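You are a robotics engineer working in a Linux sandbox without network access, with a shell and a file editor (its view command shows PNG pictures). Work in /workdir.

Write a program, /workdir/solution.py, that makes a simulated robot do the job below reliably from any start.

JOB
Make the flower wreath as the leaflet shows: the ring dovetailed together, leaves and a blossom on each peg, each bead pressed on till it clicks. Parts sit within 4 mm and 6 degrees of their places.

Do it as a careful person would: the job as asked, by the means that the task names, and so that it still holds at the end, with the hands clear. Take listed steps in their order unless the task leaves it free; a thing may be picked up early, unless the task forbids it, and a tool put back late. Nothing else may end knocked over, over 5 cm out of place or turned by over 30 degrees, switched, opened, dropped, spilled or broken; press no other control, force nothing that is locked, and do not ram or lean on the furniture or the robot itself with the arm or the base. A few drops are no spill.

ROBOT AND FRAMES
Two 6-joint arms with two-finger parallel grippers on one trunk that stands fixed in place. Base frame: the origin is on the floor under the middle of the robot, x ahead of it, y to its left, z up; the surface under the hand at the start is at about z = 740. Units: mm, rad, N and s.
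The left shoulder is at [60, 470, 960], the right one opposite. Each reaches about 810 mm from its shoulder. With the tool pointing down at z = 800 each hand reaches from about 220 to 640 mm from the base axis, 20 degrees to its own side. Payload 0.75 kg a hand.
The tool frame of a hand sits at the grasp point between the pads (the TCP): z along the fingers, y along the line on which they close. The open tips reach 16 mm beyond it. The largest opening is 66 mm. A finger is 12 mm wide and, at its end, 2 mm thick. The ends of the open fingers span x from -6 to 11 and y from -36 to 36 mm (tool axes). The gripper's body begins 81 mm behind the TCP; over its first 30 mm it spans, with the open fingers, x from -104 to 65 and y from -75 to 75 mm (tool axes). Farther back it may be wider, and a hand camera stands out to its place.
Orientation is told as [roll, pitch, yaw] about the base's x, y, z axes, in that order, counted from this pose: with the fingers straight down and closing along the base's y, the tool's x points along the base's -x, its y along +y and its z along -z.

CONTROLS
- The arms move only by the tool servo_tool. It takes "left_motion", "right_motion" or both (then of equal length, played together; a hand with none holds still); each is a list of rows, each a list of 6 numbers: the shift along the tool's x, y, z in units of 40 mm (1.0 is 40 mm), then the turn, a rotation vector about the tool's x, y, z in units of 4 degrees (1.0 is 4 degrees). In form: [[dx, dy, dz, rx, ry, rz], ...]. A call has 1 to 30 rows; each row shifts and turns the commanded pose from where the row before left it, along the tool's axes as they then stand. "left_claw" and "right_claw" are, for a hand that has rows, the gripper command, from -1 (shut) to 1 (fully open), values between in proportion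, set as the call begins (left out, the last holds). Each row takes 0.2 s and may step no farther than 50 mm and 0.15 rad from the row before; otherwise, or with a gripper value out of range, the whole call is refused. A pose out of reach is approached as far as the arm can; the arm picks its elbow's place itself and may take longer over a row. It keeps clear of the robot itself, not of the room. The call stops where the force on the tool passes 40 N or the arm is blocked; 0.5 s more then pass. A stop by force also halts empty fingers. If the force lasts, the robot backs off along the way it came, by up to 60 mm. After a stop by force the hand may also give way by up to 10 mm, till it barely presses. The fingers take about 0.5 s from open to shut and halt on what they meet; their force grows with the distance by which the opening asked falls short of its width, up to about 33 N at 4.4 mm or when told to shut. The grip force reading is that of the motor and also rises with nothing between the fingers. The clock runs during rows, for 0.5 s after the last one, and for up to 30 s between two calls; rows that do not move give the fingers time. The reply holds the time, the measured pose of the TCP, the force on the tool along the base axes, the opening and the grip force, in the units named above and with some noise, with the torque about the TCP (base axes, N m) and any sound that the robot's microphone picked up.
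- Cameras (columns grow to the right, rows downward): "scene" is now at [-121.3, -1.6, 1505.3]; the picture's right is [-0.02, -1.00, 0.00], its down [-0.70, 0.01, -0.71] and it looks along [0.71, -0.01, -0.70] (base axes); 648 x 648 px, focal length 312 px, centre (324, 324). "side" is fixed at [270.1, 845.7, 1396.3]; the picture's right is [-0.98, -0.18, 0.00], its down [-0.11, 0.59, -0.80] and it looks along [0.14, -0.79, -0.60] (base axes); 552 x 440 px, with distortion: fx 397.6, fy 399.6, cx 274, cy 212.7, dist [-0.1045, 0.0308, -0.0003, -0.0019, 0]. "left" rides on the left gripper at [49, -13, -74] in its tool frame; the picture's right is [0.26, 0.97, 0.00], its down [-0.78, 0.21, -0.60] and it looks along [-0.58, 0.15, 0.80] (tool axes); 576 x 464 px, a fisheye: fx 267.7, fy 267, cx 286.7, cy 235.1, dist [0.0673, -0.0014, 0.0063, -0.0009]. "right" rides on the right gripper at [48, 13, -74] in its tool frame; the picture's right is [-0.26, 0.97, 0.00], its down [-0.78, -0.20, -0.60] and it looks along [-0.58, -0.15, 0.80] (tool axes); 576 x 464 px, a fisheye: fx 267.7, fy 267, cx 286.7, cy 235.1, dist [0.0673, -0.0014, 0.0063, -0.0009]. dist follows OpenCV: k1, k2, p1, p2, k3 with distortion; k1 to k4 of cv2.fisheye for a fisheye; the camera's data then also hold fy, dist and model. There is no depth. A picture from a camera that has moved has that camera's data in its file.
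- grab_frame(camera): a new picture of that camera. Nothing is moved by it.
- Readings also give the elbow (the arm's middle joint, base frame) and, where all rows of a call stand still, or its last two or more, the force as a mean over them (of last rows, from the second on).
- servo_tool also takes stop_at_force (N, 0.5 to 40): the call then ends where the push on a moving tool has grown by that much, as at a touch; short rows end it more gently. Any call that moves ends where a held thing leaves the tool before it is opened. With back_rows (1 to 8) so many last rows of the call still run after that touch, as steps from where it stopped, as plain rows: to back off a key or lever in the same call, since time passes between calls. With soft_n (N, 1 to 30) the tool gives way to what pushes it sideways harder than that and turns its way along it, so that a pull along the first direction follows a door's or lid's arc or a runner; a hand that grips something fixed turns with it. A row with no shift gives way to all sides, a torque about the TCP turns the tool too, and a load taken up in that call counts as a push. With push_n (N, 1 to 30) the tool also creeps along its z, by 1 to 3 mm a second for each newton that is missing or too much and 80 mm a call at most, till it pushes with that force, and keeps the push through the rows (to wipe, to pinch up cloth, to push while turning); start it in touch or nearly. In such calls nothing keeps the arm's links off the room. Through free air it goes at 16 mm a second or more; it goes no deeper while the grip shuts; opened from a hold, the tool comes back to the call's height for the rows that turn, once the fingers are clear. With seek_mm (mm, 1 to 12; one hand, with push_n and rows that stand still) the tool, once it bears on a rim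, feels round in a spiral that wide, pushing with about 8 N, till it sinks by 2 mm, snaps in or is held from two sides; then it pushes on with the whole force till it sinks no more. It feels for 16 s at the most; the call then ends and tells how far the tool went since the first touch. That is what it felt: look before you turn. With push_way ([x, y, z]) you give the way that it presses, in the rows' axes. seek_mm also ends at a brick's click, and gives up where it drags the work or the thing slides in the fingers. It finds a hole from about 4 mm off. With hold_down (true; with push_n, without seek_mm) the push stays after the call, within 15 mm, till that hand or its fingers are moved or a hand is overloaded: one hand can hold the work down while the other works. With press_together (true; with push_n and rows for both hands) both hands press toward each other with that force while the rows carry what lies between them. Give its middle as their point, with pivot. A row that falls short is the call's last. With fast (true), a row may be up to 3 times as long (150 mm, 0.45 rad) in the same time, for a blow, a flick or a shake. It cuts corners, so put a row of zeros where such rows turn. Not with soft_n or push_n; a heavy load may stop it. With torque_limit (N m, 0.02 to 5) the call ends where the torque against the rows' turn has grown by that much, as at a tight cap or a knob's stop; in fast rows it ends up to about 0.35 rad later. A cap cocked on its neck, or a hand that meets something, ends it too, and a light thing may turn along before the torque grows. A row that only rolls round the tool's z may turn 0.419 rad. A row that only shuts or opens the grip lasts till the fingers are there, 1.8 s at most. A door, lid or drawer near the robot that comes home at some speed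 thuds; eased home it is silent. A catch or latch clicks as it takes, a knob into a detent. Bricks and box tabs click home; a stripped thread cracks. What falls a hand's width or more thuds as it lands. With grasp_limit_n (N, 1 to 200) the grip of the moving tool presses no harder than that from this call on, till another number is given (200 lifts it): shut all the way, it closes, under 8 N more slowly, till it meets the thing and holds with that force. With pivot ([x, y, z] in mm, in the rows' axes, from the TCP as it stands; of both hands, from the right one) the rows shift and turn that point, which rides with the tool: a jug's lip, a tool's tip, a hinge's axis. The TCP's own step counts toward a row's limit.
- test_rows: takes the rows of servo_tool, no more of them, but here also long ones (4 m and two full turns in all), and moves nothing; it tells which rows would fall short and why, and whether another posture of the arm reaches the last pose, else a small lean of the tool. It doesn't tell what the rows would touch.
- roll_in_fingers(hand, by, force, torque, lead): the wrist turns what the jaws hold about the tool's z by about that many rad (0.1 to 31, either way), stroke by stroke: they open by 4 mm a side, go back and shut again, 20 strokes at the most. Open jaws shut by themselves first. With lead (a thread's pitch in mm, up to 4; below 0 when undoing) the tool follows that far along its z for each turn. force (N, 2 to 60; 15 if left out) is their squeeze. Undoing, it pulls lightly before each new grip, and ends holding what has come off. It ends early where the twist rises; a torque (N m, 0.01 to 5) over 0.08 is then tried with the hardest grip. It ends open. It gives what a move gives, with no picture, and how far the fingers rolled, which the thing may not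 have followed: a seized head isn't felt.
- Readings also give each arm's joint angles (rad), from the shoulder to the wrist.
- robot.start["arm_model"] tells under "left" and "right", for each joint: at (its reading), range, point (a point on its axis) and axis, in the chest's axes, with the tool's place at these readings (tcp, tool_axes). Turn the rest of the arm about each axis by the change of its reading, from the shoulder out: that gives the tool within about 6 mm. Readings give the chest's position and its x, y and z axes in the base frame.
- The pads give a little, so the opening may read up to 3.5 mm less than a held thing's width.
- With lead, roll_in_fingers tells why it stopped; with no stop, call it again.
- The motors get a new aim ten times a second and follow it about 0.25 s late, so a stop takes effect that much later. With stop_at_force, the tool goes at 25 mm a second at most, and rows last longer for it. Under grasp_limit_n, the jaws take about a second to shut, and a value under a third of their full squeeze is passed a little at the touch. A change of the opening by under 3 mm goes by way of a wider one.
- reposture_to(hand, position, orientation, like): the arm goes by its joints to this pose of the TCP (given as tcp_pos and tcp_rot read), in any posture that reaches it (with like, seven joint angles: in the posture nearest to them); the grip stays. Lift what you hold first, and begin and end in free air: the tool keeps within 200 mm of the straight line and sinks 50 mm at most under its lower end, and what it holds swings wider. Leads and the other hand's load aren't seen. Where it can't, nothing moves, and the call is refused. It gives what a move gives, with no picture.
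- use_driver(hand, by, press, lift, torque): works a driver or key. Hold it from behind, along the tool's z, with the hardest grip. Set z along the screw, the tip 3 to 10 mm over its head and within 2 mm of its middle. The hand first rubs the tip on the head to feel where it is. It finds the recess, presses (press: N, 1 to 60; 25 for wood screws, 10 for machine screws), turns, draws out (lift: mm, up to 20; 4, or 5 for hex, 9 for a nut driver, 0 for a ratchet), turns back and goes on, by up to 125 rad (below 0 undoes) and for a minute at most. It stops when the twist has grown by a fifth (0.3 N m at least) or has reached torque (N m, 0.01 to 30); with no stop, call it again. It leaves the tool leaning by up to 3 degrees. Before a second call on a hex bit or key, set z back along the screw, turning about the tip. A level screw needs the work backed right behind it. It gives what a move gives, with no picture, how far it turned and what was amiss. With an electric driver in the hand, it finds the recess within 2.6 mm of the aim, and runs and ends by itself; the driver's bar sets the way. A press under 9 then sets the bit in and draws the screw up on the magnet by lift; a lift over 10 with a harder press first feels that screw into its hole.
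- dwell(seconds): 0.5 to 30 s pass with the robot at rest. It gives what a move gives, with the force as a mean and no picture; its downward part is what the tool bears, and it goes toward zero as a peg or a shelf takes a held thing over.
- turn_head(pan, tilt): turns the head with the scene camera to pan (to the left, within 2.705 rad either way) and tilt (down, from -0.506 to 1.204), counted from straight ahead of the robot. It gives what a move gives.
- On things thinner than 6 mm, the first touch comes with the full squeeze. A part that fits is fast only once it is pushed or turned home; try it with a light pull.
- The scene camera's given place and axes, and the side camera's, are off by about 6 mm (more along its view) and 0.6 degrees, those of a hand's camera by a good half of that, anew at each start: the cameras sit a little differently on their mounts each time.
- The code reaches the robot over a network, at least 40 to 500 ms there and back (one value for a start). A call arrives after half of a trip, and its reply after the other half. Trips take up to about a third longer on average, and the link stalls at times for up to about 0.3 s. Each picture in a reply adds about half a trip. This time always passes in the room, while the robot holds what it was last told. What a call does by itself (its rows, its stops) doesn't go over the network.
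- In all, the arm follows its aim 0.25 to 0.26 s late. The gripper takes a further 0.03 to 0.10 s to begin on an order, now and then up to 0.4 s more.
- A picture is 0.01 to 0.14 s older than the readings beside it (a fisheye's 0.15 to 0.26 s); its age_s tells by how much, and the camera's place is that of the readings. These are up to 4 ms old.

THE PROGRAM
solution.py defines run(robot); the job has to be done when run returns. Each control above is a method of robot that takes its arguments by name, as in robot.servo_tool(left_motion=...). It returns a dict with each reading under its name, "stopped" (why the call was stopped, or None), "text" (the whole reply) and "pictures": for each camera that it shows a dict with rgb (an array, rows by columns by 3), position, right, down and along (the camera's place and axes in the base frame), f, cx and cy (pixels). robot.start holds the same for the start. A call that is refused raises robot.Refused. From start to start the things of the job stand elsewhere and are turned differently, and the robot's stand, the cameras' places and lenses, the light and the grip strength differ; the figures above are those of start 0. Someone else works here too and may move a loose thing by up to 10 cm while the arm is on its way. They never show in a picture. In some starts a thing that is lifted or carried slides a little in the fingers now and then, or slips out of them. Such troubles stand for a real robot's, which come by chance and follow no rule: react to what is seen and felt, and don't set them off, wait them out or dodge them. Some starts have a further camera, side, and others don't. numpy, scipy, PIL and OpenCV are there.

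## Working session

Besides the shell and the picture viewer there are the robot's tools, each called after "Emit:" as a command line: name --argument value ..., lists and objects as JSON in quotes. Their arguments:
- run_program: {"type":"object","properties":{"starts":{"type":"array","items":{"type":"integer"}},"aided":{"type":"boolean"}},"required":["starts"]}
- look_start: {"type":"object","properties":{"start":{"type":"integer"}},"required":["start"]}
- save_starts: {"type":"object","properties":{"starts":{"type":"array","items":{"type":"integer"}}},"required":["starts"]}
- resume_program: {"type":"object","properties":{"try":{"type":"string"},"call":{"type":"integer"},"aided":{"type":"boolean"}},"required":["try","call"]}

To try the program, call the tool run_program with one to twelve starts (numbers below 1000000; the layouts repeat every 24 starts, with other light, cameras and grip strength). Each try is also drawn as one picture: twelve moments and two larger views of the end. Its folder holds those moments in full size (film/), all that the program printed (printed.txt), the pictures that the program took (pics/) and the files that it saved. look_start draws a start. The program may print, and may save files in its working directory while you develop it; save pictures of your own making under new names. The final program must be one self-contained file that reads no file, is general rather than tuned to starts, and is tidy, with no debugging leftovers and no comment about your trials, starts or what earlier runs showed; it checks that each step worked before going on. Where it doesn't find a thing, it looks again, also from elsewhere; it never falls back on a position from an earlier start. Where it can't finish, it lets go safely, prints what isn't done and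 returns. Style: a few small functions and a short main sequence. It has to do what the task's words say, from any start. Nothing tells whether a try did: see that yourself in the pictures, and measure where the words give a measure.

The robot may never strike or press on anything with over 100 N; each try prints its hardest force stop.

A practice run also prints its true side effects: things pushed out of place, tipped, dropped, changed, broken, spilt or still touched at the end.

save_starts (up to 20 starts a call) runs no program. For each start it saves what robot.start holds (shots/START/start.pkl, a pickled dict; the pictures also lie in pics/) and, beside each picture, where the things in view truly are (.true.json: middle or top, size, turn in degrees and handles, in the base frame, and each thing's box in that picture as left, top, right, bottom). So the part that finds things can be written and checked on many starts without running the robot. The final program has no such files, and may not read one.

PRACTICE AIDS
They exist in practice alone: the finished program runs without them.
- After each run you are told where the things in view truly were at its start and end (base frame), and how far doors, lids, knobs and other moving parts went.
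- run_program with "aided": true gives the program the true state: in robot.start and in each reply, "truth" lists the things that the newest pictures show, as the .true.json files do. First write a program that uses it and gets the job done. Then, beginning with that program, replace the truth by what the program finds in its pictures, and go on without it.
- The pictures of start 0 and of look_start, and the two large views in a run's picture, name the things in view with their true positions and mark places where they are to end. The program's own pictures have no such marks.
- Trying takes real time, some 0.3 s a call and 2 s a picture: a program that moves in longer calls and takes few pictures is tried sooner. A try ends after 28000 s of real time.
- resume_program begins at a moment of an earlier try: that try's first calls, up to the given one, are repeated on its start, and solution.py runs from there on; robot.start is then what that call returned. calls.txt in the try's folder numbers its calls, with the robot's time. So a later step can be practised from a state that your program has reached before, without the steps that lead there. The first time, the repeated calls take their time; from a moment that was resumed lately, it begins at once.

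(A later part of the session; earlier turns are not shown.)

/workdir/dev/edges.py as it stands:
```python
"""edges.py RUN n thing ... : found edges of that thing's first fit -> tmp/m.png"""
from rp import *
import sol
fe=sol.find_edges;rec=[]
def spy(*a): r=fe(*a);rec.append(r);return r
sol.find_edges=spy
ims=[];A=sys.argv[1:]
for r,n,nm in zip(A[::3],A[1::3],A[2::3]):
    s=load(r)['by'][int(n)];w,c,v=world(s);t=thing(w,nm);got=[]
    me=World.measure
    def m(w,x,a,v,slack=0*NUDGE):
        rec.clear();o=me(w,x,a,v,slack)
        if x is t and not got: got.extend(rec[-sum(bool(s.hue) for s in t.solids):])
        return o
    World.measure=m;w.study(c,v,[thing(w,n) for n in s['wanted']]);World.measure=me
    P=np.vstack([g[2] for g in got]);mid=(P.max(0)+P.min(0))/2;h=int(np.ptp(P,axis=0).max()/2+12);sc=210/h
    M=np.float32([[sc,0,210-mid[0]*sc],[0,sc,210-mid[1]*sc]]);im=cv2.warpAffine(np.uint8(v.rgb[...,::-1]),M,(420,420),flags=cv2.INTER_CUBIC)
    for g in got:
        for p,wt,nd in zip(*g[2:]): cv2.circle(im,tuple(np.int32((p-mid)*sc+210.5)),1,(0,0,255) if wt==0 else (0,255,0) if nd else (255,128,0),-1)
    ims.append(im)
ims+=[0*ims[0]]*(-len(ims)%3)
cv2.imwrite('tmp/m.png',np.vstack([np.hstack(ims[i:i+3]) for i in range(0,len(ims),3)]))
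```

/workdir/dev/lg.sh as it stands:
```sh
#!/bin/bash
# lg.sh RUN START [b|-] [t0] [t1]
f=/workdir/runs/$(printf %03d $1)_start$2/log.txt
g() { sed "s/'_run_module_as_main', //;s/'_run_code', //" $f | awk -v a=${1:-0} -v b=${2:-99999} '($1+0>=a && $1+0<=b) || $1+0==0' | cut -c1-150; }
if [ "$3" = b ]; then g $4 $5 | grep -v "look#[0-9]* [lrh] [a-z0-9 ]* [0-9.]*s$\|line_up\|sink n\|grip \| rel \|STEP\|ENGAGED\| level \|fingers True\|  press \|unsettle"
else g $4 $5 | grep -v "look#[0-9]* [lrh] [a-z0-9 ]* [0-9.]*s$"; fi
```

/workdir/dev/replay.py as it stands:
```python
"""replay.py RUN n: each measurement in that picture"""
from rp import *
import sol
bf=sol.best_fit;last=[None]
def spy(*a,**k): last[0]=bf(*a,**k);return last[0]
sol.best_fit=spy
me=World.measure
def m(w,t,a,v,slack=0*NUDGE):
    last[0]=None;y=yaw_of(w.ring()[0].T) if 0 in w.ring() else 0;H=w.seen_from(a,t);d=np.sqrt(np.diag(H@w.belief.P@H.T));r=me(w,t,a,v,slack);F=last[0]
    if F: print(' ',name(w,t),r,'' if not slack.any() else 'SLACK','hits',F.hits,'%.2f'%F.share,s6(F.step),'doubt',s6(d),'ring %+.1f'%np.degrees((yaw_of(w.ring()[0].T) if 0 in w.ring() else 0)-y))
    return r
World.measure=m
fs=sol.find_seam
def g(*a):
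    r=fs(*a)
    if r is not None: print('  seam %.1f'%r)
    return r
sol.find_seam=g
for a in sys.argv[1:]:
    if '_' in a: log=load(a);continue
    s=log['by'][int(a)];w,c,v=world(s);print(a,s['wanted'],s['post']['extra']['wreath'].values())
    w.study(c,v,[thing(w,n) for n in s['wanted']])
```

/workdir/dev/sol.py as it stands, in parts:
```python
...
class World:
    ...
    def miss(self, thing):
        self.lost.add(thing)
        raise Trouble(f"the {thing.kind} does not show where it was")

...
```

Emit:
run_program --starts '[12,13,14,15,16,17,18,19,20,21,22,23]' --aided true

```text
start 12: the program ran to its end; ended at 1451 s after 825 calls; force stops 0; side effects: none; picture: runs/021_start12/film.png
truly, at the start (base frame, mm): bow segment middle [550.0, -10.0, 756.0], turned 6.0 degrees; ring segment middle [569.0, 148.0, 764.0], turned 116.0 degrees; leaf spray middle [558.0, -248.0, 762.0], turned -90.0 degrees; felt blossom middle [488.0, -442.0, 763.0], turned -67.0 degrees; ring segment middle [515.0, 278.0, 765.0], turned 0.0 degrees; leaf spray middle [478.0, -248.0, 762.0], turned -90.0 degrees; felt blossom middle [543.0, -362.0, 763.0], turned -44.0 degrees; ring segment middle [592.0, 497.0, 761.0], turned -116.0 degrees; leaf spray middle [398.0, -247.0, 762.0], turned -90.0 degrees; felt blossom middle [438.0, -361.0, 763.0], turned -21.0 degrees; ring segment middle [373.0, 498.0, 755.0], turned -176.0 degrees; leaf spray middle [318.0, -247.0, 762.0], turned -90.0 degrees; felt blossom middle [386.0, -440.0, 763.0], turned 2.0 degrees; ring segment middle [410.0, 79.0, 758.0], turned -122.0 degrees; leaf spray middle [350.0, 366.0, 762.0], turned 0.0 degrees; felt blossom middle [331.0, -360.0, 763.0], turned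 25.0 degrees
truly, at the end (base frame, mm): bow segment middle [341.0, 90.0, 756.0], turned 38.0 degrees; ring segment middle [446.0, -68.0, 758.0], turned -144.0 degrees; leaf spray middle [451.0, -70.0, 755.0], turned -143.0 degrees; felt blossom middle [434.0, 94.0, 760.0], turned 119.0 degrees; ring segment middle [436.0, 90.0, 758.0], turned -25.0 degrees; leaf spray middle [357.0, -80.0, 755.0], turned -25.0 degrees; felt blossom middle [356.0, -79.0, 760.0], turned 11.0 degrees; ring segment middle [356.0, -75.0, 758.0], turned 155.0 degrees; leaf spray middle [303.0, -2.0, 755.0], turned 94.0 degrees; felt blossom middle [452.0, -72.0, 760.0], turned -144.0 degrees; ring segment middle [307.0, 0.0, 758.0], turned 95.0 degrees; leaf spray middle [490.0, 16.0, 755.0], turned 95.0 degrees; felt blossom middle [492.0, 17.0, 760.0], turned -86.0 degrees; ring segment middle [486.0, 14.0, 758.0], turned -85.0 degrees; leaf spray middle [436.0, 96.0, 755.0], turned 154.0 degrees; felt blossom middle [304.0, -4.0, 760.0], turned -121.0 degrees

start 13: the program ran to its end; ended at 1902 s after 962 calls; force stops 0; side effects: wreath arc2 is still touched; picture: runs/021_start13/film.png
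truly, at the start (base frame, mm): bow segment middle [550.0, -76.0, 756.0], turned -17.0 degrees; ring segment middle [565.0, 198.0, 765.0], turned 0.0 degrees; leaf spray middle [604.0, -213.0, 762.0], turned -90.0 degrees; felt blossom middle [537.0, -407.0, 763.0], turned -67.0 degrees; ring segment middle [389.0, 43.0, 758.0], turned 122.0 degrees; leaf spray middle [524.0, -213.0, 762.0], turned -90.0 degrees; felt blossom middle [591.0, -326.0, 763.0], turned -44.0 degrees; ring segment middle [642.0, 347.0, 765.0], turned -89.0 degrees; leaf spray middle [445.0, -214.0, 762.0], turned -90.0 degrees; felt blossom middle [486.0, -327.0, 763.0], turned -21.0 degrees; ring segment middle [544.0, 354.0, 765.0], turned 92.0 degrees; leaf spray middle [365.0, -214.0, 762.0], turned -90.0 degrees; felt blossom middle [436.0, -407.0, 763.0], turned 2.0 degrees; ring segment middle [409.0, 278.0, 765.0], turned 0.0 degrees; leaf spray middle [400.0, 366.0, 762.0], turned 0.0 degrees; felt blossom middle [379.0, -327.0, 763.0], turned 25.0 degrees
truly, at the end (base frame, mm): bow segment middle [376.0, 68.0, 756.0], turned 43.0 degrees; ring segment middle [471.0, 81.0, 758.0], turned -16.0 degrees; leaf spray middle [604.0, -213.0, 762.0], turned -90.0 degrees; felt blossom middle [537.0, -407.0, 763.0], turned -67.0 degrees; ring segment middle [543.0, -7.0, 765.0], turned -82.0 degrees; leaf spray middle [524.0, -213.0, 762.0], turned -90.0 degrees; felt blossom middle [591.0, -326.0, 763.0], turned -44.0 degrees; ring segment middle [642.0, 347.0, 765.0], turned -89.0 degrees; leaf spray middle [445.0, -214.0, 762.0], turned -90.0 degrees; felt blossom middle [486.0, -327.0, 763.0], turned -21.0 degrees; ring segment middle [410.0, -84.0, 758.0], turned 149.0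 degrees; leaf spray middle [365.0, -214.0, 762.0], turned -90.0 degrees; felt blossom middle [436.0, -407.0, 763.0], turned 2.0 degrees; ring segment middle [501.0, -88.0, 758.0], turned -151.0 degrees; leaf spray middle [400.0, 366.0, 762.0], turned 0.0 degrees; felt blossom middle [379.0, -327.0, 763.0], turned 25.0 degrees

start 14: the program ran to its end; ended at 1674 s after 1136 calls; force stops 1, the hardest at 40 N; side effects: none; picture: runs/021_start14/film.png
truly, at the start (base frame, mm): bow segment middle [544.0, -95.0, 756.0], turned -112.0 degrees; ring segment middle [353.0, -97.0, 758.0], turned 20.0 degrees; leaf spray middle [605.0, -300.0, 762.0], turned -90.0 degrees; felt blossom middle [537.0, -494.0, 763.0], turned -67.0 degrees; ring segment middle [387.0, 72.0, 765.0], turned 3.0 degrees; leaf spray middle [525.0, -300.0, 762.0], turned -90.0 degrees; felt blossom middle [591.0, -413.0, 763.0], turned -44.0 degrees; ring segment middle [690.0, 249.0, 755.0], turned -83.0 degrees; leaf spray middle [445.0, -300.0, 762.0], turned -90.0 degrees; felt blossom middle [486.0, -413.0, 763.0], turned -21.0 degrees; ring segment middle [534.0, 47.0, 763.0], turned -151.0 degrees; leaf spray middle [365.0, -300.0, 762.0], turned -90.0 degrees; felt blossom middle [435.0, -493.0, 763.0], turned 2.0 degrees; ring segment middle [477.0, 412.0, 761.0], turned -81.0 degrees; leaf spray middle [400.0, 266.0, 762.0], turned 0.0 degrees; felt blossom middle [379.0, -413.0, 763.0], turned 25.0 degrees
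truly, at the end (base frame, mm): bow segment middle [546.0, -103.0, 756.0], turned -93.0 degrees; ring segment middle [395.0, -169.0, 758.0], turned 147.0 degrees; leaf spray middle [394.0, -174.0, 755.0], turned -32.0 degrees; felt blossom middle [489.0, -179.0, 760.0], turned 62.0 degrees; ring segment middle [407.0, -13.0, 758.0], turned 26.0 degrees; leaf spray middle [490.0, -180.0, 755.0], turned 27.0 degrees; felt blossom middle [396.0, -175.0, 760.0], turned -141.0 degrees; ring segment middle [485.0, -177.0, 758.0], turned -153.0 degrees; leaf spray middle [351.0, -89.0, 755.0], turned -93.0 degrees; felt blossom middle [348.0, -89.0, 760.0], turned 88.0 degrees; ring segment middle [498.0, -21.0, 758.0], turned -33.0 degrees; leaf spray middle [402.0, -10.0, 755.0], turned 26.0 degrees; felt blossom middle [401.0, -10.0, 760.0], turned -82.0 degrees; ring segment middle [355.0, -87.0, 758.0], turned 87.0 degrees; leaf spray middle [498.0, -16.0, 755.0], turned 149.0 degrees; felt blossom middle [498.0, -18.0, 760.0], turned -176.0 degrees

start 15: the program ran to its end; ended at 1832 s after 1386 calls; force stops 0; side effects: wreath arc5 is still touched; picture: runs/021_start15/film.png
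truly, at the start (base frame, mm): bow segment middle [503.0, 5.0, 756.0], turned 179.0 degrees; ring segment middle [704.0, 253.0, 755.0], turned 75.0 degrees; leaf spray middle [614.0, -317.0, 762.0], turned -92.0 degrees; felt blossom middle [538.0, -509.0, 763.0], turned -69.0 degrees; ring segment middle [565.0, 178.0, 765.0], turned 0.0 degrees; leaf spray middle [534.0, -314.0, 762.0], turned -92.0 degrees; felt blossom middle [596.0, -430.0, 763.0], turned -46.0 degrees; ring segment middle [526.0, 424.0, 755.0], turned -172.0 degrees; leaf spray middle [454.0, -311.0, 762.0], turned -92.0 degrees; felt blossom middle [490.0, -426.0, 763.0], turned -23.0 degrees; ring segment middle [409.0, 98.0, 765.0], turned 0.0 degrees; leaf spray middle [374.0, -308.0, 762.0], turned -92.0 degrees; felt blossom middle [436.0, -504.0, 763.0], turned 0.0 degrees; ring segment middle [409.0, 178.0, 765.0], turned 0.0 degrees; leaf spray middle [400.0, 266.0, 762.0], turned 0.0 degrees; felt blossom middle [384.0, -421.0, 763.0], turned 23.0 degrees
truly, at the end (base frame, mm): bow segment middle [569.0, -99.0, 756.0], turned -80.0 degrees; ring segment middle [528.0, -186.0, 758.0], turned -137.0 degrees; leaf spray middle [614.0, -317.0, 762.0], turned -92.0 degrees; felt blossom middle [538.0, -509.0, 763.0], turned -69.0 degrees; ring segment middle [506.0, -27.0, 758.0], turned -23.0 degrees; leaf spray middle [534.0, -314.0, 762.0], turned -92.0 degrees; felt blossom middle [596.0, -430.0, 763.0], turned -46.0 degrees; ring segment middle [415.0, -32.0, 758.0], turned 34.0 degrees; leaf spray middle [454.0, -311.0, 762.0], turned -92.0 degrees; felt blossom middle [490.0, -426.0, 763.0], turned -23.0 degrees; ring segment middle [439.0, -205.0, 758.0], turned 164.0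 degrees; leaf spray middle [374.0, -308.0, 762.0], turned -92.0 degrees; felt blossom middle [436.0, -504.0, 763.0], turned 0.0 degrees; ring segment middle [382.0, -137.0, 768.0], turned 99.0 degrees; leaf spray middle [400.0, 266.0, 762.0], turned 0.0 degrees; felt blossom middle [384.0, -421.0, 763.0], turned 23.0 degrees

start 16: the program ran to its end; ended at 1057 s after 759 calls; force stops 0; side effects: none; picture: runs/021_start16/film.png
truly, at the start (base frame, mm): bow segment middle [468.0, -30.0, 756.0], turned -67.0 degrees; ring segment middle [597.0, 205.0, 765.0], turned -1.0 degrees; leaf spray middle [632.0, -215.0, 762.0], turned -90.0 degrees; felt blossom middle [563.0, -409.0, 763.0], turned -67.0 degrees; ring segment middle [598.0, 285.0, 765.0], turned -1.0 degrees; leaf spray middle [552.0, -215.0, 762.0], turned -90.0 degrees; felt blossom middle [618.0, -328.0, 763.0], turned -44.0 degrees; ring segment middle [619.0, 66.0, 758.0], turned 166.0 degrees; leaf spray middle [472.0, -214.0, 762.0], turned -90.0 degrees; felt blossom middle [512.0, -328.0, 763.0], turned -21.0 degrees; ring segment middle [407.0, 185.0, 765.0], turned -77.0 degrees; leaf spray middle [392.0, -214.0, 762.0], turned -90.0 degrees; felt blossom middle [461.0, -407.0, 763.0], turned 2.0 degrees; ring segment middle [442.0, 287.0, 765.0], turned -1.0 degrees; leaf spray middle [434.0, 375.0, 762.0], turned -1.0 degrees; felt blossom middle [406.0, -328.0, 763.0], turned 25.0 degrees
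truly, at the end (base frame, mm): bow segment middle [556.0, 59.0, 756.0], turned -60.0 degrees; ring segment middle [468.0, -80.0, 758.0], turned -180.0 degrees; leaf spray middle [552.0, -37.0, 755.0], turned -122.0 degrees; felt blossom middle [563.0, -409.0, 763.0], turned -67.0 degrees; ring segment middle [547.0, -37.0, 758.0], turned -119.0 degrees; leaf spray middle [388.0, 57.0, 755.0], turned -119.0 degrees; felt blossom middle [386.0, 58.0, 760.0], turned 61.0 degrees; ring segment middle [393.0, 57.0, 758.0], turned 61.0 degrees; leaf spray middle [389.0, -37.0, 755.0], turned 120.0 degrees; felt blossom middle [390.0, -35.0, 760.0], turned -24.0 degrees; ring segment middle [471.0, 101.0, 758.0], turned 1.0 degrees; leaf spray middle [470.0, -84.0, 755.0], turned 1.0 degrees; felt blossom middle [663.0, -33.0, 746.0], turned 5.0 degrees; ring segment middle [391.0, -33.0, 758.0], turned 120.0 degrees; leaf spray middle [469.0, 105.0, 755.0], turned -177.0 degrees; felt blossom middle [470.0, 107.0, 760.0], turned -70.0 degrees

start 17: the program ran to its end; ended at 1516 s after 780 calls; force stops 0; side effects: none; picture: runs/021_start17/film.png
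truly, at the start (base frame, mm): bow segment middle [470.0, -65.0, 756.0], turned 32.0 degrees; ring segment middle [517.0, 87.0, 758.0], turned 120.0 degrees; leaf spray middle [603.0, -244.0, 762.0], turned -87.0 degrees; felt blossom middle [544.0, -441.0, 763.0], turned -64.0 degrees; ring segment middle [700.0, 354.0, 755.0], turned -80.0 degrees; leaf spray middle [523.0, -248.0, 762.0], turned -87.0 degrees; felt blossom middle [595.0, -358.0, 763.0], turned -41.0 degrees; ring segment middle [460.0, 490.0, 755.0], turned 1.0 degrees; leaf spray middle [443.0, -251.0, 762.0], turned -87.0 degrees; felt blossom middle [489.0, -362.0, 763.0], turned -18.0 degrees; ring segment middle [412.0, 123.0, 763.0], turned -88.0 degrees; leaf spray middle [363.0, -255.0, 762.0], turned -87.0 degrees; felt blossom middle [442.0, -444.0, 763.0], turned 5.0 degrees; ring segment middle [409.0, 278.0, 765.0], turned 0.0 degrees; leaf spray middle [400.0, 366.0, 762.0], turned 0.0 degrees; felt blossom middle [383.0, -367.0, 763.0], turned 28.0 degrees
truly, at the end (base frame, mm): bow segment middle [534.0, 48.0, 756.0], turned -60.0 degrees; ring segment middle [369.0, 44.0, 758.0], turned 60.0 degrees; leaf spray middle [529.0, -47.0, 755.0], turned -118.0 degrees; felt blossom middle [526.0, -47.0, 760.0], turned 96.0 degrees; ring segment middle [523.0, -47.0, 758.0], turned -120.0 degrees; leaf spray middle [363.0, 44.0, 755.0], turned -121.0 degrees; felt blossom middle [365.0, 47.0, 760.0], turned -12.0 degrees; ring segment middle [443.0, -91.0, 758.0], turned -178.0 degrees; leaf spray middle [363.0, -50.0, 755.0], turned 120.0 degrees; felt blossom middle [365.0, -52.0, 760.0], turned -97.0 degrees; ring segment middle [449.0, 89.0, 758.0], turned 2.0 degrees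; leaf spray middle [446.0, -97.0, 755.0], turned 2.0 degrees; felt blossom middle [446.0, -98.0, 760.0], turned -177.0 degrees; ring segment middle [366.0, -46.0, 758.0], turned 120.0 degrees; leaf spray middle [446.0, 93.0, 755.0], turned -178.0 degrees; felt blossom middle [448.0, 92.0, 760.0], turned -142.0 degrees

start 18: the program ran to its end; ended at 1106 s after 806 calls; force stops 0; side effects: none; picture: runs/021_start18/film.png
truly, at the start (base frame, mm): bow segment middle [658.0, -105.0, 756.0], turned -87.0 degrees; ring segment middle [616.0, 189.0, 765.0], turned 130.0 degrees; leaf spray middle [665.0, -277.0, 762.0], turned -93.0 degrees; felt blossom middle [585.0, -466.0, 763.0], turned -70.0 degrees; ring segment middle [427.0, -56.0, 758.0], turned -28.0 degrees; leaf spray middle [585.0, -272.0, 762.0], turned -93.0 degrees; felt blossom middle [644.0, -389.0, 763.0], turned -47.0 degrees; ring segment middle [630.0, 57.0, 758.0], turned 165.0 degrees; leaf spray middle [505.0, -267.0, 762.0], turned -93.0 degrees; felt blossom middle [539.0, -383.0, 763.0], turned -24.0 degrees; ring segment middle [482.0, 110.0, 765.0], turned 126.0 degrees; leaf spray middle [425.0, -262.0, 762.0], turned -93.0 degrees; felt blossom middle [483.0, -459.0, 763.0], turned -1.0 degrees; ring segment middle [437.0, 464.0, 755.0], turned -142.0 degrees; leaf spray middle [450.0, 316.0, 762.0], turned 0.0 degrees; felt blossom middle [432.0, -376.0, 763.0], turned 22.0 degrees
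truly, at the end (base frame, mm): bow segment middle [591.0, -31.0, 756.0], turned -88.0 degrees; ring segment middle [446.0, -111.0, 758.0], turned 153.0 degrees; leaf spray middle [664.0, -277.0, 762.0], turned -93.0 degrees; felt blossom middle [585.0, -466.0, 763.0], turned -70.0 degrees; ring segment middle [537.0, -110.0, 758.0], turned -148.0 degrees; leaf spray middle [440.0, 48.0, 755.0], turned -148.0 degrees; felt blossom middle [644.0, -389.0, 763.0], turned -47.0 degrees; ring segment middle [535.0, 46.0, 758.0], turned -27.0 degrees; leaf spray middle [395.0, -36.0, 755.0], turned -88.0 degrees; felt blossom middle [539.0, -383.0, 763.0], turned -24.0 degrees; ring segment middle [445.0, 45.0, 758.0], turned 31.0 degrees; leaf spray middle [446.0, -117.0, 755.0], turned -27.0 degrees; felt blossom middle [483.0, -459.0, 763.0], turned -1.0 degrees; ring segment middle [400.0, -33.0, 758.0], turned 92.0 degrees; leaf spray middle [535.0, 51.0, 755.0], turned 153.0 degrees; felt blossom middle [432.0, -376.0, 763.0], turned 22.0 degrees

start 19: the program ran to its end; ended at 1900 s after 1082 calls; force stops 1, the hardest at 40 N; side effects: none; picture: runs/021_start19/film.png
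truly, at the start (base frame, mm): bow segment middle [444.0, -27.0, 756.0], turned 5.0 degrees; ring segment middle [725.0, 324.0, 761.0], turned 94.0 degrees; leaf spray middle [635.0, -288.0, 762.0], turned -89.0 degrees; felt blossom middle [569.0, -483.0, 763.0], turned -66.0 degrees; ring segment middle [634.0, 184.0, 765.0], turned 11.0 degrees; leaf spray middle [555.0, -289.0, 762.0], turned -89.0 degrees; felt blossom middle [623.0, -402.0, 763.0], turned -43.0 degrees; ring segment middle [615.0, 308.0, 765.0], turned 0.0 degrees; leaf spray middle [475.0, -290.0, 762.0], turned -89.0 degrees; felt blossom middle [517.0, -403.0, 763.0], turned -20.0 degrees; ring segment middle [590.0, 77.0, 762.0], turned -147.0 degrees; leaf spray middle [395.0, -291.0, 762.0], turned -89.0 degrees; felt blossom middle [468.0, -484.0, 763.0], turned 3.0 degrees; ring segment middle [450.0, 219.0, 765.0], turned 175.0 degrees; leaf spray middle [450.0, 316.0, 762.0], turned 0.0 degrees; felt blossom middle [411.0, -405.0, 763.0], turned 26.0 degrees
truly, at the end (base frame, mm): bow segment middle [600.0, -33.0, 756.0], turned -87.0 degrees; ring segment middle [548.0, -112.0, 758.0], turned -147.0 degrees; leaf spray middle [449.0, 45.0, 755.0], turned -148.0 degrees; felt blossom middle [554.0, -115.0, 760.0], turned -75.0 degrees; ring segment middle [453.0, 42.0, 758.0], turned 33.0 degrees; leaf spray middle [552.0, -115.0, 755.0], turned -146.0 degrees; felt blossom middle [447.0, 47.0, 760.0], turned 33.0 degrees; ring segment middle [456.0, -114.0, 758.0], turned 153.0 degrees; leaf spray middle [404.0, -40.0, 755.0], turned 92.0 degrees; felt blossom middle [404.0, -43.0, 760.0], turned 164.0 degrees; ring segment middle [543.0, 44.0, 758.0], turned -27.0 degrees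; leaf spray middle [456.0, -120.0, 755.0], turned -28.0 degrees; felt blossom middle [455.0, -122.0, 760.0], turned 153.0 degrees; ring segment middle [409.0, -37.0, 758.0], turned 93.0 degrees; leaf spray middle [543.0, 49.0, 755.0], turned 153.0 degrees; felt blossom middle [543.0, 48.0, 760.0], turned -171.0 degrees

start 20: the program ran to its end; ended at 1770 s after 821 calls; force stops 0; side effects: none; picture: runs/021_start20/film.png
truly, at the start (base frame, mm): bow segment middle [597.0, -40.0, 756.0], turned 179.0 degrees; ring segment middle [627.0, 488.0, 760.0], turned 3.0 degrees; leaf spray middle [586.0, -223.0, 762.0], turned -87.0 degrees; felt blossom middle [528.0, -420.0, 763.0], turned -64.0 degrees; ring segment middle [687.0, 297.0, 755.0], turned -82.0 degrees; leaf spray middle [506.0, -227.0, 762.0], turned -87.0 degrees; felt blossom middle [578.0, -337.0, 763.0], turned -41.0 degrees; ring segment middle [437.0, 526.0, 755.0], turned -76.0 degrees; leaf spray middle [426.0, -231.0, 762.0], turned -87.0 degrees; felt blossom middle [472.0, -342.0, 763.0], turned -18.0 degrees; ring segment middle [464.0, 4.0, 758.0], turned 127.0 degrees; leaf spray middle [346.0, -236.0, 762.0], turned -87.0 degrees; felt blossom middle [426.0, -425.0, 763.0], turned 5.0 degrees; ring segment middle [320.0, 132.0, 763.0], turned 80.0 degrees; leaf spray middle [400.0, 366.0, 762.0], turned 0.0 degrees; felt blossom middle [366.0, -348.0, 763.0], turned 28.0 degrees
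truly, at the end (base frame, mm): bow segment middle [533.0, 54.0, 756.0], turned -60.0 degrees; ring segment middle [369.0, 52.0, 758.0], turned 60.0 degrees; leaf spray middle [528.0, -41.0, 755.0], turned -119.0 degrees; felt blossom middle [526.0, -41.0, 760.0], turned 98.0 degrees; ring segment middle [444.0, -85.0, 758.0], turned -178.0 degrees; leaf spray middle [365.0, -44.0, 755.0], turned -60.0 degrees; felt blossom middle [363.0, 53.0, 760.0], turned 61.0 degrees; ring segment middle [367.0, -39.0, 758.0], turned 120.0 degrees; leaf spray middle [364.0, 52.0, 755.0], turned 61.0 degrees; felt blossom middle [366.0, -44.0, 760.0], turned -96.0 degrees; ring segment middle [522.0, -41.0, 758.0], turned -119.0 degrees; leaf spray middle [447.0, -90.0, 755.0], turned 1.0 degrees; felt blossom middle [446.0, -93.0, 760.0], turned -178.0 degrees; ring segment middle [448.0, 96.0, 758.0], turned 1.0 degrees; leaf spray middle [446.0, 101.0, 755.0], turned 179.0 degrees; felt blossom middle [447.0, 100.0, 760.0], turned -146.0 degrees

start 21: the program ran to its end; ended at 1193 s after 743 calls; force stops 0; side effects: none; picture: runs/021_start21/film.png
truly, at the start (base frame, mm): bow segment middle [414.0, -12.0, 756.0], turned 19.0 degrees; ring segment middle [524.0, 171.0, 762.0], turned -129.0 degrees; leaf spray middle [557.0, -175.0, 762.0], turned -91.0 degrees; felt blossom middle [487.0, -368.0, 763.0], turned -68.0 degrees; ring segment middle [489.0, 360.0, 765.0], turned 92.0 degrees; leaf spray middle [477.0, -174.0, 762.0], turned -91.0 degrees; felt blossom middle [542.0, -288.0, 763.0], turned -45.0 degrees; ring segment middle [401.0, 581.0, 755.0], turned 160.0 degrees; leaf spray middle [397.0, -173.0, 762.0], turned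 -91.0 degrees; felt blossom middle [437.0, -287.0, 763.0], turned -22.0 degrees; ring segment middle [359.0, 248.0, 765.0], turned 0.0 degrees; leaf spray middle [317.0, -172.0, 762.0], turned -91.0 degrees; felt blossom middle [385.0, -366.0, 763.0], turned 1.0 degrees; ring segment middle [357.0, 324.0, 765.0], turned -169.0 degrees; leaf spray middle [350.0, 416.0, 762.0], turned 0.0 degrees; felt blossom middle [330.0, -285.0, 763.0], turned 24.0 degrees
truly, at the end (base frame, mm): bow segment middle [470.0, 116.0, 756.0], turned -48.0 degrees; ring segment middle [480.0, 22.0, 758.0], turned -108.0 degrees; leaf spray middle [485.0, 22.0, 755.0], turned -108.0 degrees; felt blossom middle [487.0, 22.0, 760.0], turned -108.0 degrees; ring segment middle [412.0, -38.0, 758.0], turned -167.0 degrees; leaf spray middle [304.0, 78.0, 755.0], turned -108.0 degrees; felt blossom middle [416.0, -42.0, 760.0], turned -94.0 degrees; ring segment middle [379.0, 139.0, 758.0], turned 12.0 degrees; leaf spray middle [325.0, -15.0, 755.0], turned 133.0 degrees; felt blossom middle [327.0, -15.0, 760.0], turned -84.0 degrees; ring segment middle [327.0, -10.0, 758.0], turned 133.0 degrees; leaf spray middle [415.0, -42.0, 755.0], turned 14.0 degrees; felt blossom middle [306.0, 78.0, 760.0], turned -71.0 degrees; ring segment middle [309.0, 79.0, 758.0], turned 72.0 degrees; leaf spray middle [375.0, 143.0, 755.0], turned 14.0 degrees; felt blossom middle [377.0, 142.0, 760.0], turned -131.0 degrees

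start 22: the program ran to its end; ended at 1901 s after 725 calls; force stops 0; side effects: none; picture: runs/021_start22/film.png
truly, at the start (base frame, mm): bow segment middle [388.0, -98.0, 756.0], turned -34.0 degrees; ring segment middle [539.0, -78.0, 758.0], turned -123.0 degrees; leaf spray middle [535.0, -312.0, 762.0], turned -90.0 degrees; felt blossom middle [466.0, -506.0, 763.0], turned -67.0 degrees; ring segment middle [630.0, 257.0, 761.0], turned 99.0 degrees; leaf spray middle [455.0, -311.0, 762.0], turned -90.0 degrees; felt blossom middle [521.0, -425.0, 763.0], turned -44.0 degrees; ring segment middle [515.0, 258.0, 765.0], turned 0.0 degrees; leaf spray middle [375.0, -311.0, 762.0], turned -90.0 degrees; felt blossom middle [415.0, -424.0, 763.0], turned -21.0 degrees; ring segment middle [359.0, 98.0, 765.0], turned 0.0 degrees; leaf spray middle [295.0, -310.0, 762.0], turned -90.0 degrees; felt blossom middle [364.0, -504.0, 763.0], turned 2.0 degrees; ring segment middle [359.0, 178.0, 765.0], turned 0.0 degrees; leaf spray middle [350.0, 266.0, 762.0], turned 0.0 degrees; felt blossom middle [309.0, -424.0, 763.0], turned 25.0 degrees
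truly, at the end (base frame, mm): bow segment middle [444.0, -172.0, 756.0], turned -149.0 degrees; ring segment middle [488.0, -87.0, 758.0], turned -92.0 degrees; leaf spray middle [535.0, -312.0, 762.0], turned -90.0 degrees; felt blossom middle [466.0, -506.0, 763.0], turned -67.0 degrees; ring segment middle [630.0, 257.0, 761.0], turned 99.0 degrees; leaf spray middle [455.0, -311.0, 762.0], turned -90.0 degrees; felt blossom middle [521.0, -425.0, 763.0], turned -44.0 degrees; ring segment middle [447.0, -6.0, 758.0], turned -31.0 degrees; leaf spray middle [375.0, -311.0, 762.0], turned -90.0 degrees; felt blossom middle [415.0, -424.0, 763.0], turned -21.0 degrees; ring segment middle [350.0, -161.0, 758.0], turned 149.0 degrees; leaf spray middle [295.0, -310.0, 762.0], turned -90.0 degrees; felt blossom middle [364.0, -504.0, 763.0], turned 2.0 degrees; ring segment middle [308.0, -80.0, 758.0], turned 88.0 degrees; leaf spray middle [350.0, 266.0, 762.0], turned 0.0 degrees; felt blossom middle [309.0, -424.0, 763.0], turned 25.0 degrees

start 23: the program ran to its end; ended at 1177 s after 630 calls; force stops 0; side effects: none; picture: runs/021_start23/film.png
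truly, at the start (base frame, mm): bow segment middle [562.0, -156.0, 756.0], turned -116.0 degrees; ring segment middle [433.0, -43.0, 758.0], turned 58.0 degrees; leaf spray middle [594.0, -305.0, 762.0], turned -87.0 degrees; felt blossom middle [535.0, -502.0, 763.0], turned -64.0 degrees; ring segment middle [427.0, 426.0, 755.0], turned -60.0 degrees; leaf spray middle [514.0, -309.0, 762.0], turned -87.0 degrees; felt blossom middle [586.0, -419.0, 763.0], turned -41.0 degrees; ring segment middle [609.0, 203.0, 765.0], turned 70.0 degrees; leaf spray middle [434.0, -313.0, 762.0], turned -87.0 degrees; felt blossom middle [480.0, -424.0, 763.0], turned -18.0 degrees; ring segment middle [420.0, 149.0, 765.0], turned 141.0 degrees; leaf spray middle [354.0, -316.0, 762.0], turned -87.0 degrees; felt blossom middle [433.0, -506.0, 763.0], turned 5.0 degrees; ring segment middle [607.0, 51.0, 764.0], turned 171.0 degrees; leaf spray middle [400.0, 266.0, 762.0], turned 0.0 degrees; felt blossom middle [374.0, -429.0, 763.0], turned 28.0 degrees
truly, at the end (base frame, mm): bow segment middle [540.0, -103.0, 756.0], turned -114.0 degrees; ring segment middle [458.0, -153.0, 758.0], turned -171.0 degrees; leaf spray middle [594.0, -305.0, 762.0], turned -87.0 degrees; felt blossom middle [535.0, -502.0, 763.0], turned -64.0 degrees; ring segment middle [445.0, 32.0, 758.0], turned 5.0 degrees; leaf spray middle [514.0, -309.0, 762.0], turned -87.0 degrees; felt blossom middle [586.0, -419.0, 763.0], turned -41.0 degrees; ring segment middle [374.0, -119.0, 758.0], turned 130.0 degrees; leaf spray middle [434.0, -313.0, 762.0], turned -87.0 degrees; felt blossom middle [480.0, -424.0, 763.0], turned -18.0 degrees; ring segment middle [363.0, -30.0, 758.0], turned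 67.0 degrees; leaf spray middle [422.0, 48.0, 761.0], turned 15.0 degrees; felt blossom middle [433.0, -506.0, 763.0], turned 5.0 degrees; ring segment middle [526.0, -9.0, 758.0], turned -55.0 degrees; leaf spray middle [528.0, -4.0, 755.0], turned -56.0 degrees; felt blossom middle [374.0, -429.0, 763.0], turned 28.0 degrees
```

```bash
cd /workdir; for s in 12 13 14 15 16 17 18 19 20 21 22 23; do echo "== $s: $(grep -h "TROUBLE\|STRIKE\|STRAIGHT\|FINAL\|END\|Error" runs/021_start$s/log.txt | sed "s/TROUBLE //;s/ \['.*, '\(.*\)'\]/ <\1>/;s/the //g;s/arm stopped: stopped in row [0-9]* ([a-z ]*)://;s/; commanded pose.*<send>//;s/does not show where it was/gone/;s/ (.*)//;s/^ *//" | cut -c1-70 | tr '\n' '|' | cut -c1-520)"; done
```

```text
== 12: 210 left  held thing left tool|383 right  held thing left tool|459 STRIKE bo0|759 right  held thing left tool|1451 FINAL se5 3.1 0.0 1; bo0 4.5 -0.1 1; se1 2.3 -0.1 0;|1451 END calls 825 pics 180 cpu 70|
== 13: 348 segment gone <miss>|397 segment gone <miss>|428 segment gone <miss>|855 STRIKE bo0|1063 segment does not go in <engage>|1180 STRIKE se0|1447 segment does not go in <engage>|1706 segment does not go in <engage>|timeError: time cap|1902 END calls 962 pics 234 cpu 108|
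== 14: 624 segment does not go in <engage>|1034 right  force on tool passed its limit at 40 N (read <send>|1062 right  held thing left tool|1097 STRAIGHTEN pu1|1114 STRAIGHTEN pu1|1129 STRAIGHTEN pu1|1144 STRAIGHTEN pu1|1207 purple lies otherwise than planned <confirm>|1674 FINAL bo0 2.2 -0.4 1; pu2 1.0 3.2 1;|1674 END calls 1136 pics 247 cpu 93|
== 15: 185 right  held thing left tool|653 segment does not go in <engage>|699 STRIKE se0|902 segment does not go in <engage>|962 segment gone <miss>|1134 segment does not go in <engage>|1341 segment does not go in <engage>|1542 segment does not go in <engage>|1640 segment does not go in <engage>|1832 segment does not go in <engage>|1832 END calls 1386 pics 316 cpu 101|
== 16: 984 right  held thing left tool|1015 grasp of purple failed <grasp>|1028 purple gone <miss>|1039 no hand can get at a purple <grasp>|1043 no hand can get at a purple <grasp>|1047 no hand can get at a purple <grasp>|1050 no hand can get at a purple <grasp>|1053 no hand can get at a purple <grasp>|1056 no hand can get at a purple <grasp>|1056 END calls 759 pics 165 cpu 58|
== 17: 200 bow gone <miss>|1516 FINAL se1 0.8 0.1 3;|1516 END calls 780 pics 171 cpu 67|
== 18: 573 segment does not go in <engage>|764 segment does not go in <engage>|911 no hand can get at a leaf <grasp>|1089 no hand can get at a leaf <grasp>|1093 no hand can get at a leaf <grasp>|1096 no hand can get at a leaf <grasp>|1100 no hand can get at a leaf <grasp>|1103 no hand can get at a leaf <grasp>|1106 no hand can get at a leaf <grasp>|1106 END calls 806 pics 167 cpu 55|
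== 19: 856 left  force on tool passed its limit at 40 N (readin <send>|1270 bead lies otherwise than planned <confirm>|1385 bead does not go in <engage>|1480 bead lies otherwise than planned <confirm>|1564 bead lies otherwise than planned <confirm>|timeError: time cap|1900 END calls 1082 pics 248 cpu 114|
== 20: 360 segment gone <miss>|405 segment gone <miss>|1289 STRIKE le4|1289 STRAIGHTEN le4|1770 FINAL bo0 2.8 -0.0 3; se5 2.1 -0.4 2; bl1 0.2 0.2 3;|1770 END calls 821 pics 185 cpu 83|
== 21: 178 left  held thing left tool|307 left  held thing left tool|976 bead gone <miss>|1193 FINAL bo0 4.2 -0.2 2; se5 2.3 -0.6 2; se1 2.5 0.2 1;|1193 END calls 743 pics 173 cpu 72|
== 22: 344 segment gone <miss>|460 right  held thing left tool|486 segment gone <miss>|988 segment gone <miss>|timeError: time cap|1901 END calls 725 pics 214 cpu 141|
== 23: 340 right  held thing left tool|778 leaf does not go in <engage>|856 leaf does not go in <engage>|1139 leaf gone <miss>|1157 no hand can get at a leaf <grasp>|1163 no hand can get at a leaf <grasp>|1168 no hand can get at a leaf <grasp>|1173 no hand can get at a leaf <grasp>|1177 no hand can get at a leaf <grasp>|1177 END calls 630 pics 140 cpu 54|
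```

```bash
cd /workdir && dev/lg.sh 21 22 b 280 1300 | tail -n +3 | grep -v "TEXT\|STOPPED\|gathered\|GATHER" | sed "s/call [0-9]* //;s/ at \[.*\] to/ to/;s/ \['.*//" | cut -c1-112 | head -38
```

```text
 296 PUT bo0 (440.0 -163.7 742.9 y-60.2 t0.0)
 296 PICK se0 right cost 2.5 w42 (547.7 -180.2 743.0 y-29.8 t0.0) lean -11 to (487.7 -81.6 743.0 y-0.2 t0.0)
 328 PUT se0 (490.6 -82.4 742.9 y-1.6 t0.0) 0[0.8 1.0 -0.1|-0.0 -0.0 -0.1]
 328 PICK se4 left cost 4.9 w42 (622.1 253.7 744.9 y-170.1 t10.2) lean 23 to (480.0 172.0 750.0 y150.0 t0.0)
 344  look#40 l se2 se3 tr0 MISS se4 0.5s
 344 TROUBLE the segment does not show where it was
 397 NEW se4(621.7 253.5 746.2 y-170.2 t10.7)
 397 PICK se3 left cost 6.0 w42 (511.3 263.3 749.7 y90.0 t0.4) lean 21 to (445.6 1.2 743.0 y58.4 t0.0)
 429 PUT se3 (445.6 -0.2 742.9 y59.1 t0.0) 1[-0.1 0.5 0.0|0.0 0.0 0.5]
 429 PICK se2 right cost 3.8 w42 (355.1 103.6 750.0 y90.2 t0.6) lean -22 to (345.8 -162.7 743.0 y-121.8 t0.0)
 460 TROUBLE the right arm stopped: stopped in row 3 (right hand): the held thing left the tool; the commanded p
 479 NEW se4(353.0 100.0 748.4 y88.0 t1.6)
 479 PICK se3 left cost 4.7 w42 (623.3 252.0 744.5 y-171.1 t10.2) lean 27 to (326.0 -26.0 743.0 y150.0 t0.0)
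 486  look#55 l be4 se1 se4 tr0 MISS se3 0.5s
 486 TROUBLE the segment does not show where it was
 739 PICK se3 right cost 3.9 w42 (352.4 100.9 749.5 y87.9 t0.5) lean -22 to (345.2 -162.5 743.0 y-121.8 t0.0)
 768  look#86 r bo0 le0 ma0 MISS se3 0.6s
 780 PUT se3 (344.6 -162.3 742.9 y-121.6 t0.0) 0[-0.4 -0.9 -0.2|0.1 -0.0 -0.2]
 780 PICK se1 left cost 2.4 w42 (354.7 184.1 749.9 y89.7 t0.2) lean 21 to (299.3 -78.8 743.0 y178.4 t0.0)
 874 PUT se1 (300.6 -81.9 742.9 y178.0 t0.0) 5[0.1 -0.1 0.2|-0.1 0.0 0.1]
 972 NEW se4(621.2 253.2 746.0 y-170.2 t10.3)
 972 PICK se4 left cost 6.7 w42 (621.2 253.2 746.0 y-170.2 t10.3) lean 33 to (350.6 0.1 743.0 y118.6 t0.0)
 988  look#118 l be4 tr0 MISS se4 0.4s
 988 TROUBLE the segment does not show where it was
timeError: time cap
```

```bash
cd /workdir && python3 dev/replay.py 21_22 39 40 118 | cut -c1-80 | grep "^[0-9]\|se4" | cut -c1-78; grep -h "MISS" runs/021_start13/log.txt runs/021_start20/log.txt | head -5; python3 dev/edges.py 21_22 40 se4 21_13 $(grep -m1 "MISS" runs/021_start13/log.txt | sed 's/.*#\([0-9]*\).*MISS \(...\).*/\1 \2/') 21_20 $(grep -m1 "MISS" runs/021_start20/log.txt | sed 's/.*#\([0-9]*\).*MISS \(...\).*/\1 \2/')
```

```text
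39 ['se0'] dict_values(['bo0'])
40 ['se4'] dict_values(['bo0', 'se0'])
  se4 False  hits 111 0.59 [1.18 0.21 1.04|0.36 -0.46 -0.80] doubt [1.31 1.32 
  se4 False  hits 111 0.59 [0.91 -0.03 1.08|0.43 -0.39 -0.85] doubt [0.79 0.96
  se4 False SLACK hits 113 0.60 [0.92 -0.05 1.17|0.55 -0.73 -0.83] doubt [0.79
118 ['se4'] dict_values(['bo0', 'se0', 'se2', 'se3', 'se1'])
  se4 False  hits 106 0.49 [0.73 -0.04 0.54|1.11 0.01 -0.86] doubt [1.17 1.24 
  se4 False  hits 105 0.49 [1.23 -0.17 0.56|1.04 0.04 -0.82] doubt [0.81 0.96 
  se4 False SLACK hits 108 0.50 [1.20 -0.17 0.54|1.18 0.44 -0.82] doubt [0.81 
 348  look#37 l be3 be4 se1 se3 tr0 MISS se4 0.3s
 397  look#41 l be3 be4 se1 se3 tr0 MISS se4 0.3s
 428  look#44 l be1 be2 be4 se3 tr0 MISS se4 0.4s
 360  look#35 l ma0 tr0 MISS se4 0.6s
 405  look#37 l bo0 tr0 MISS se4 0.4s
```

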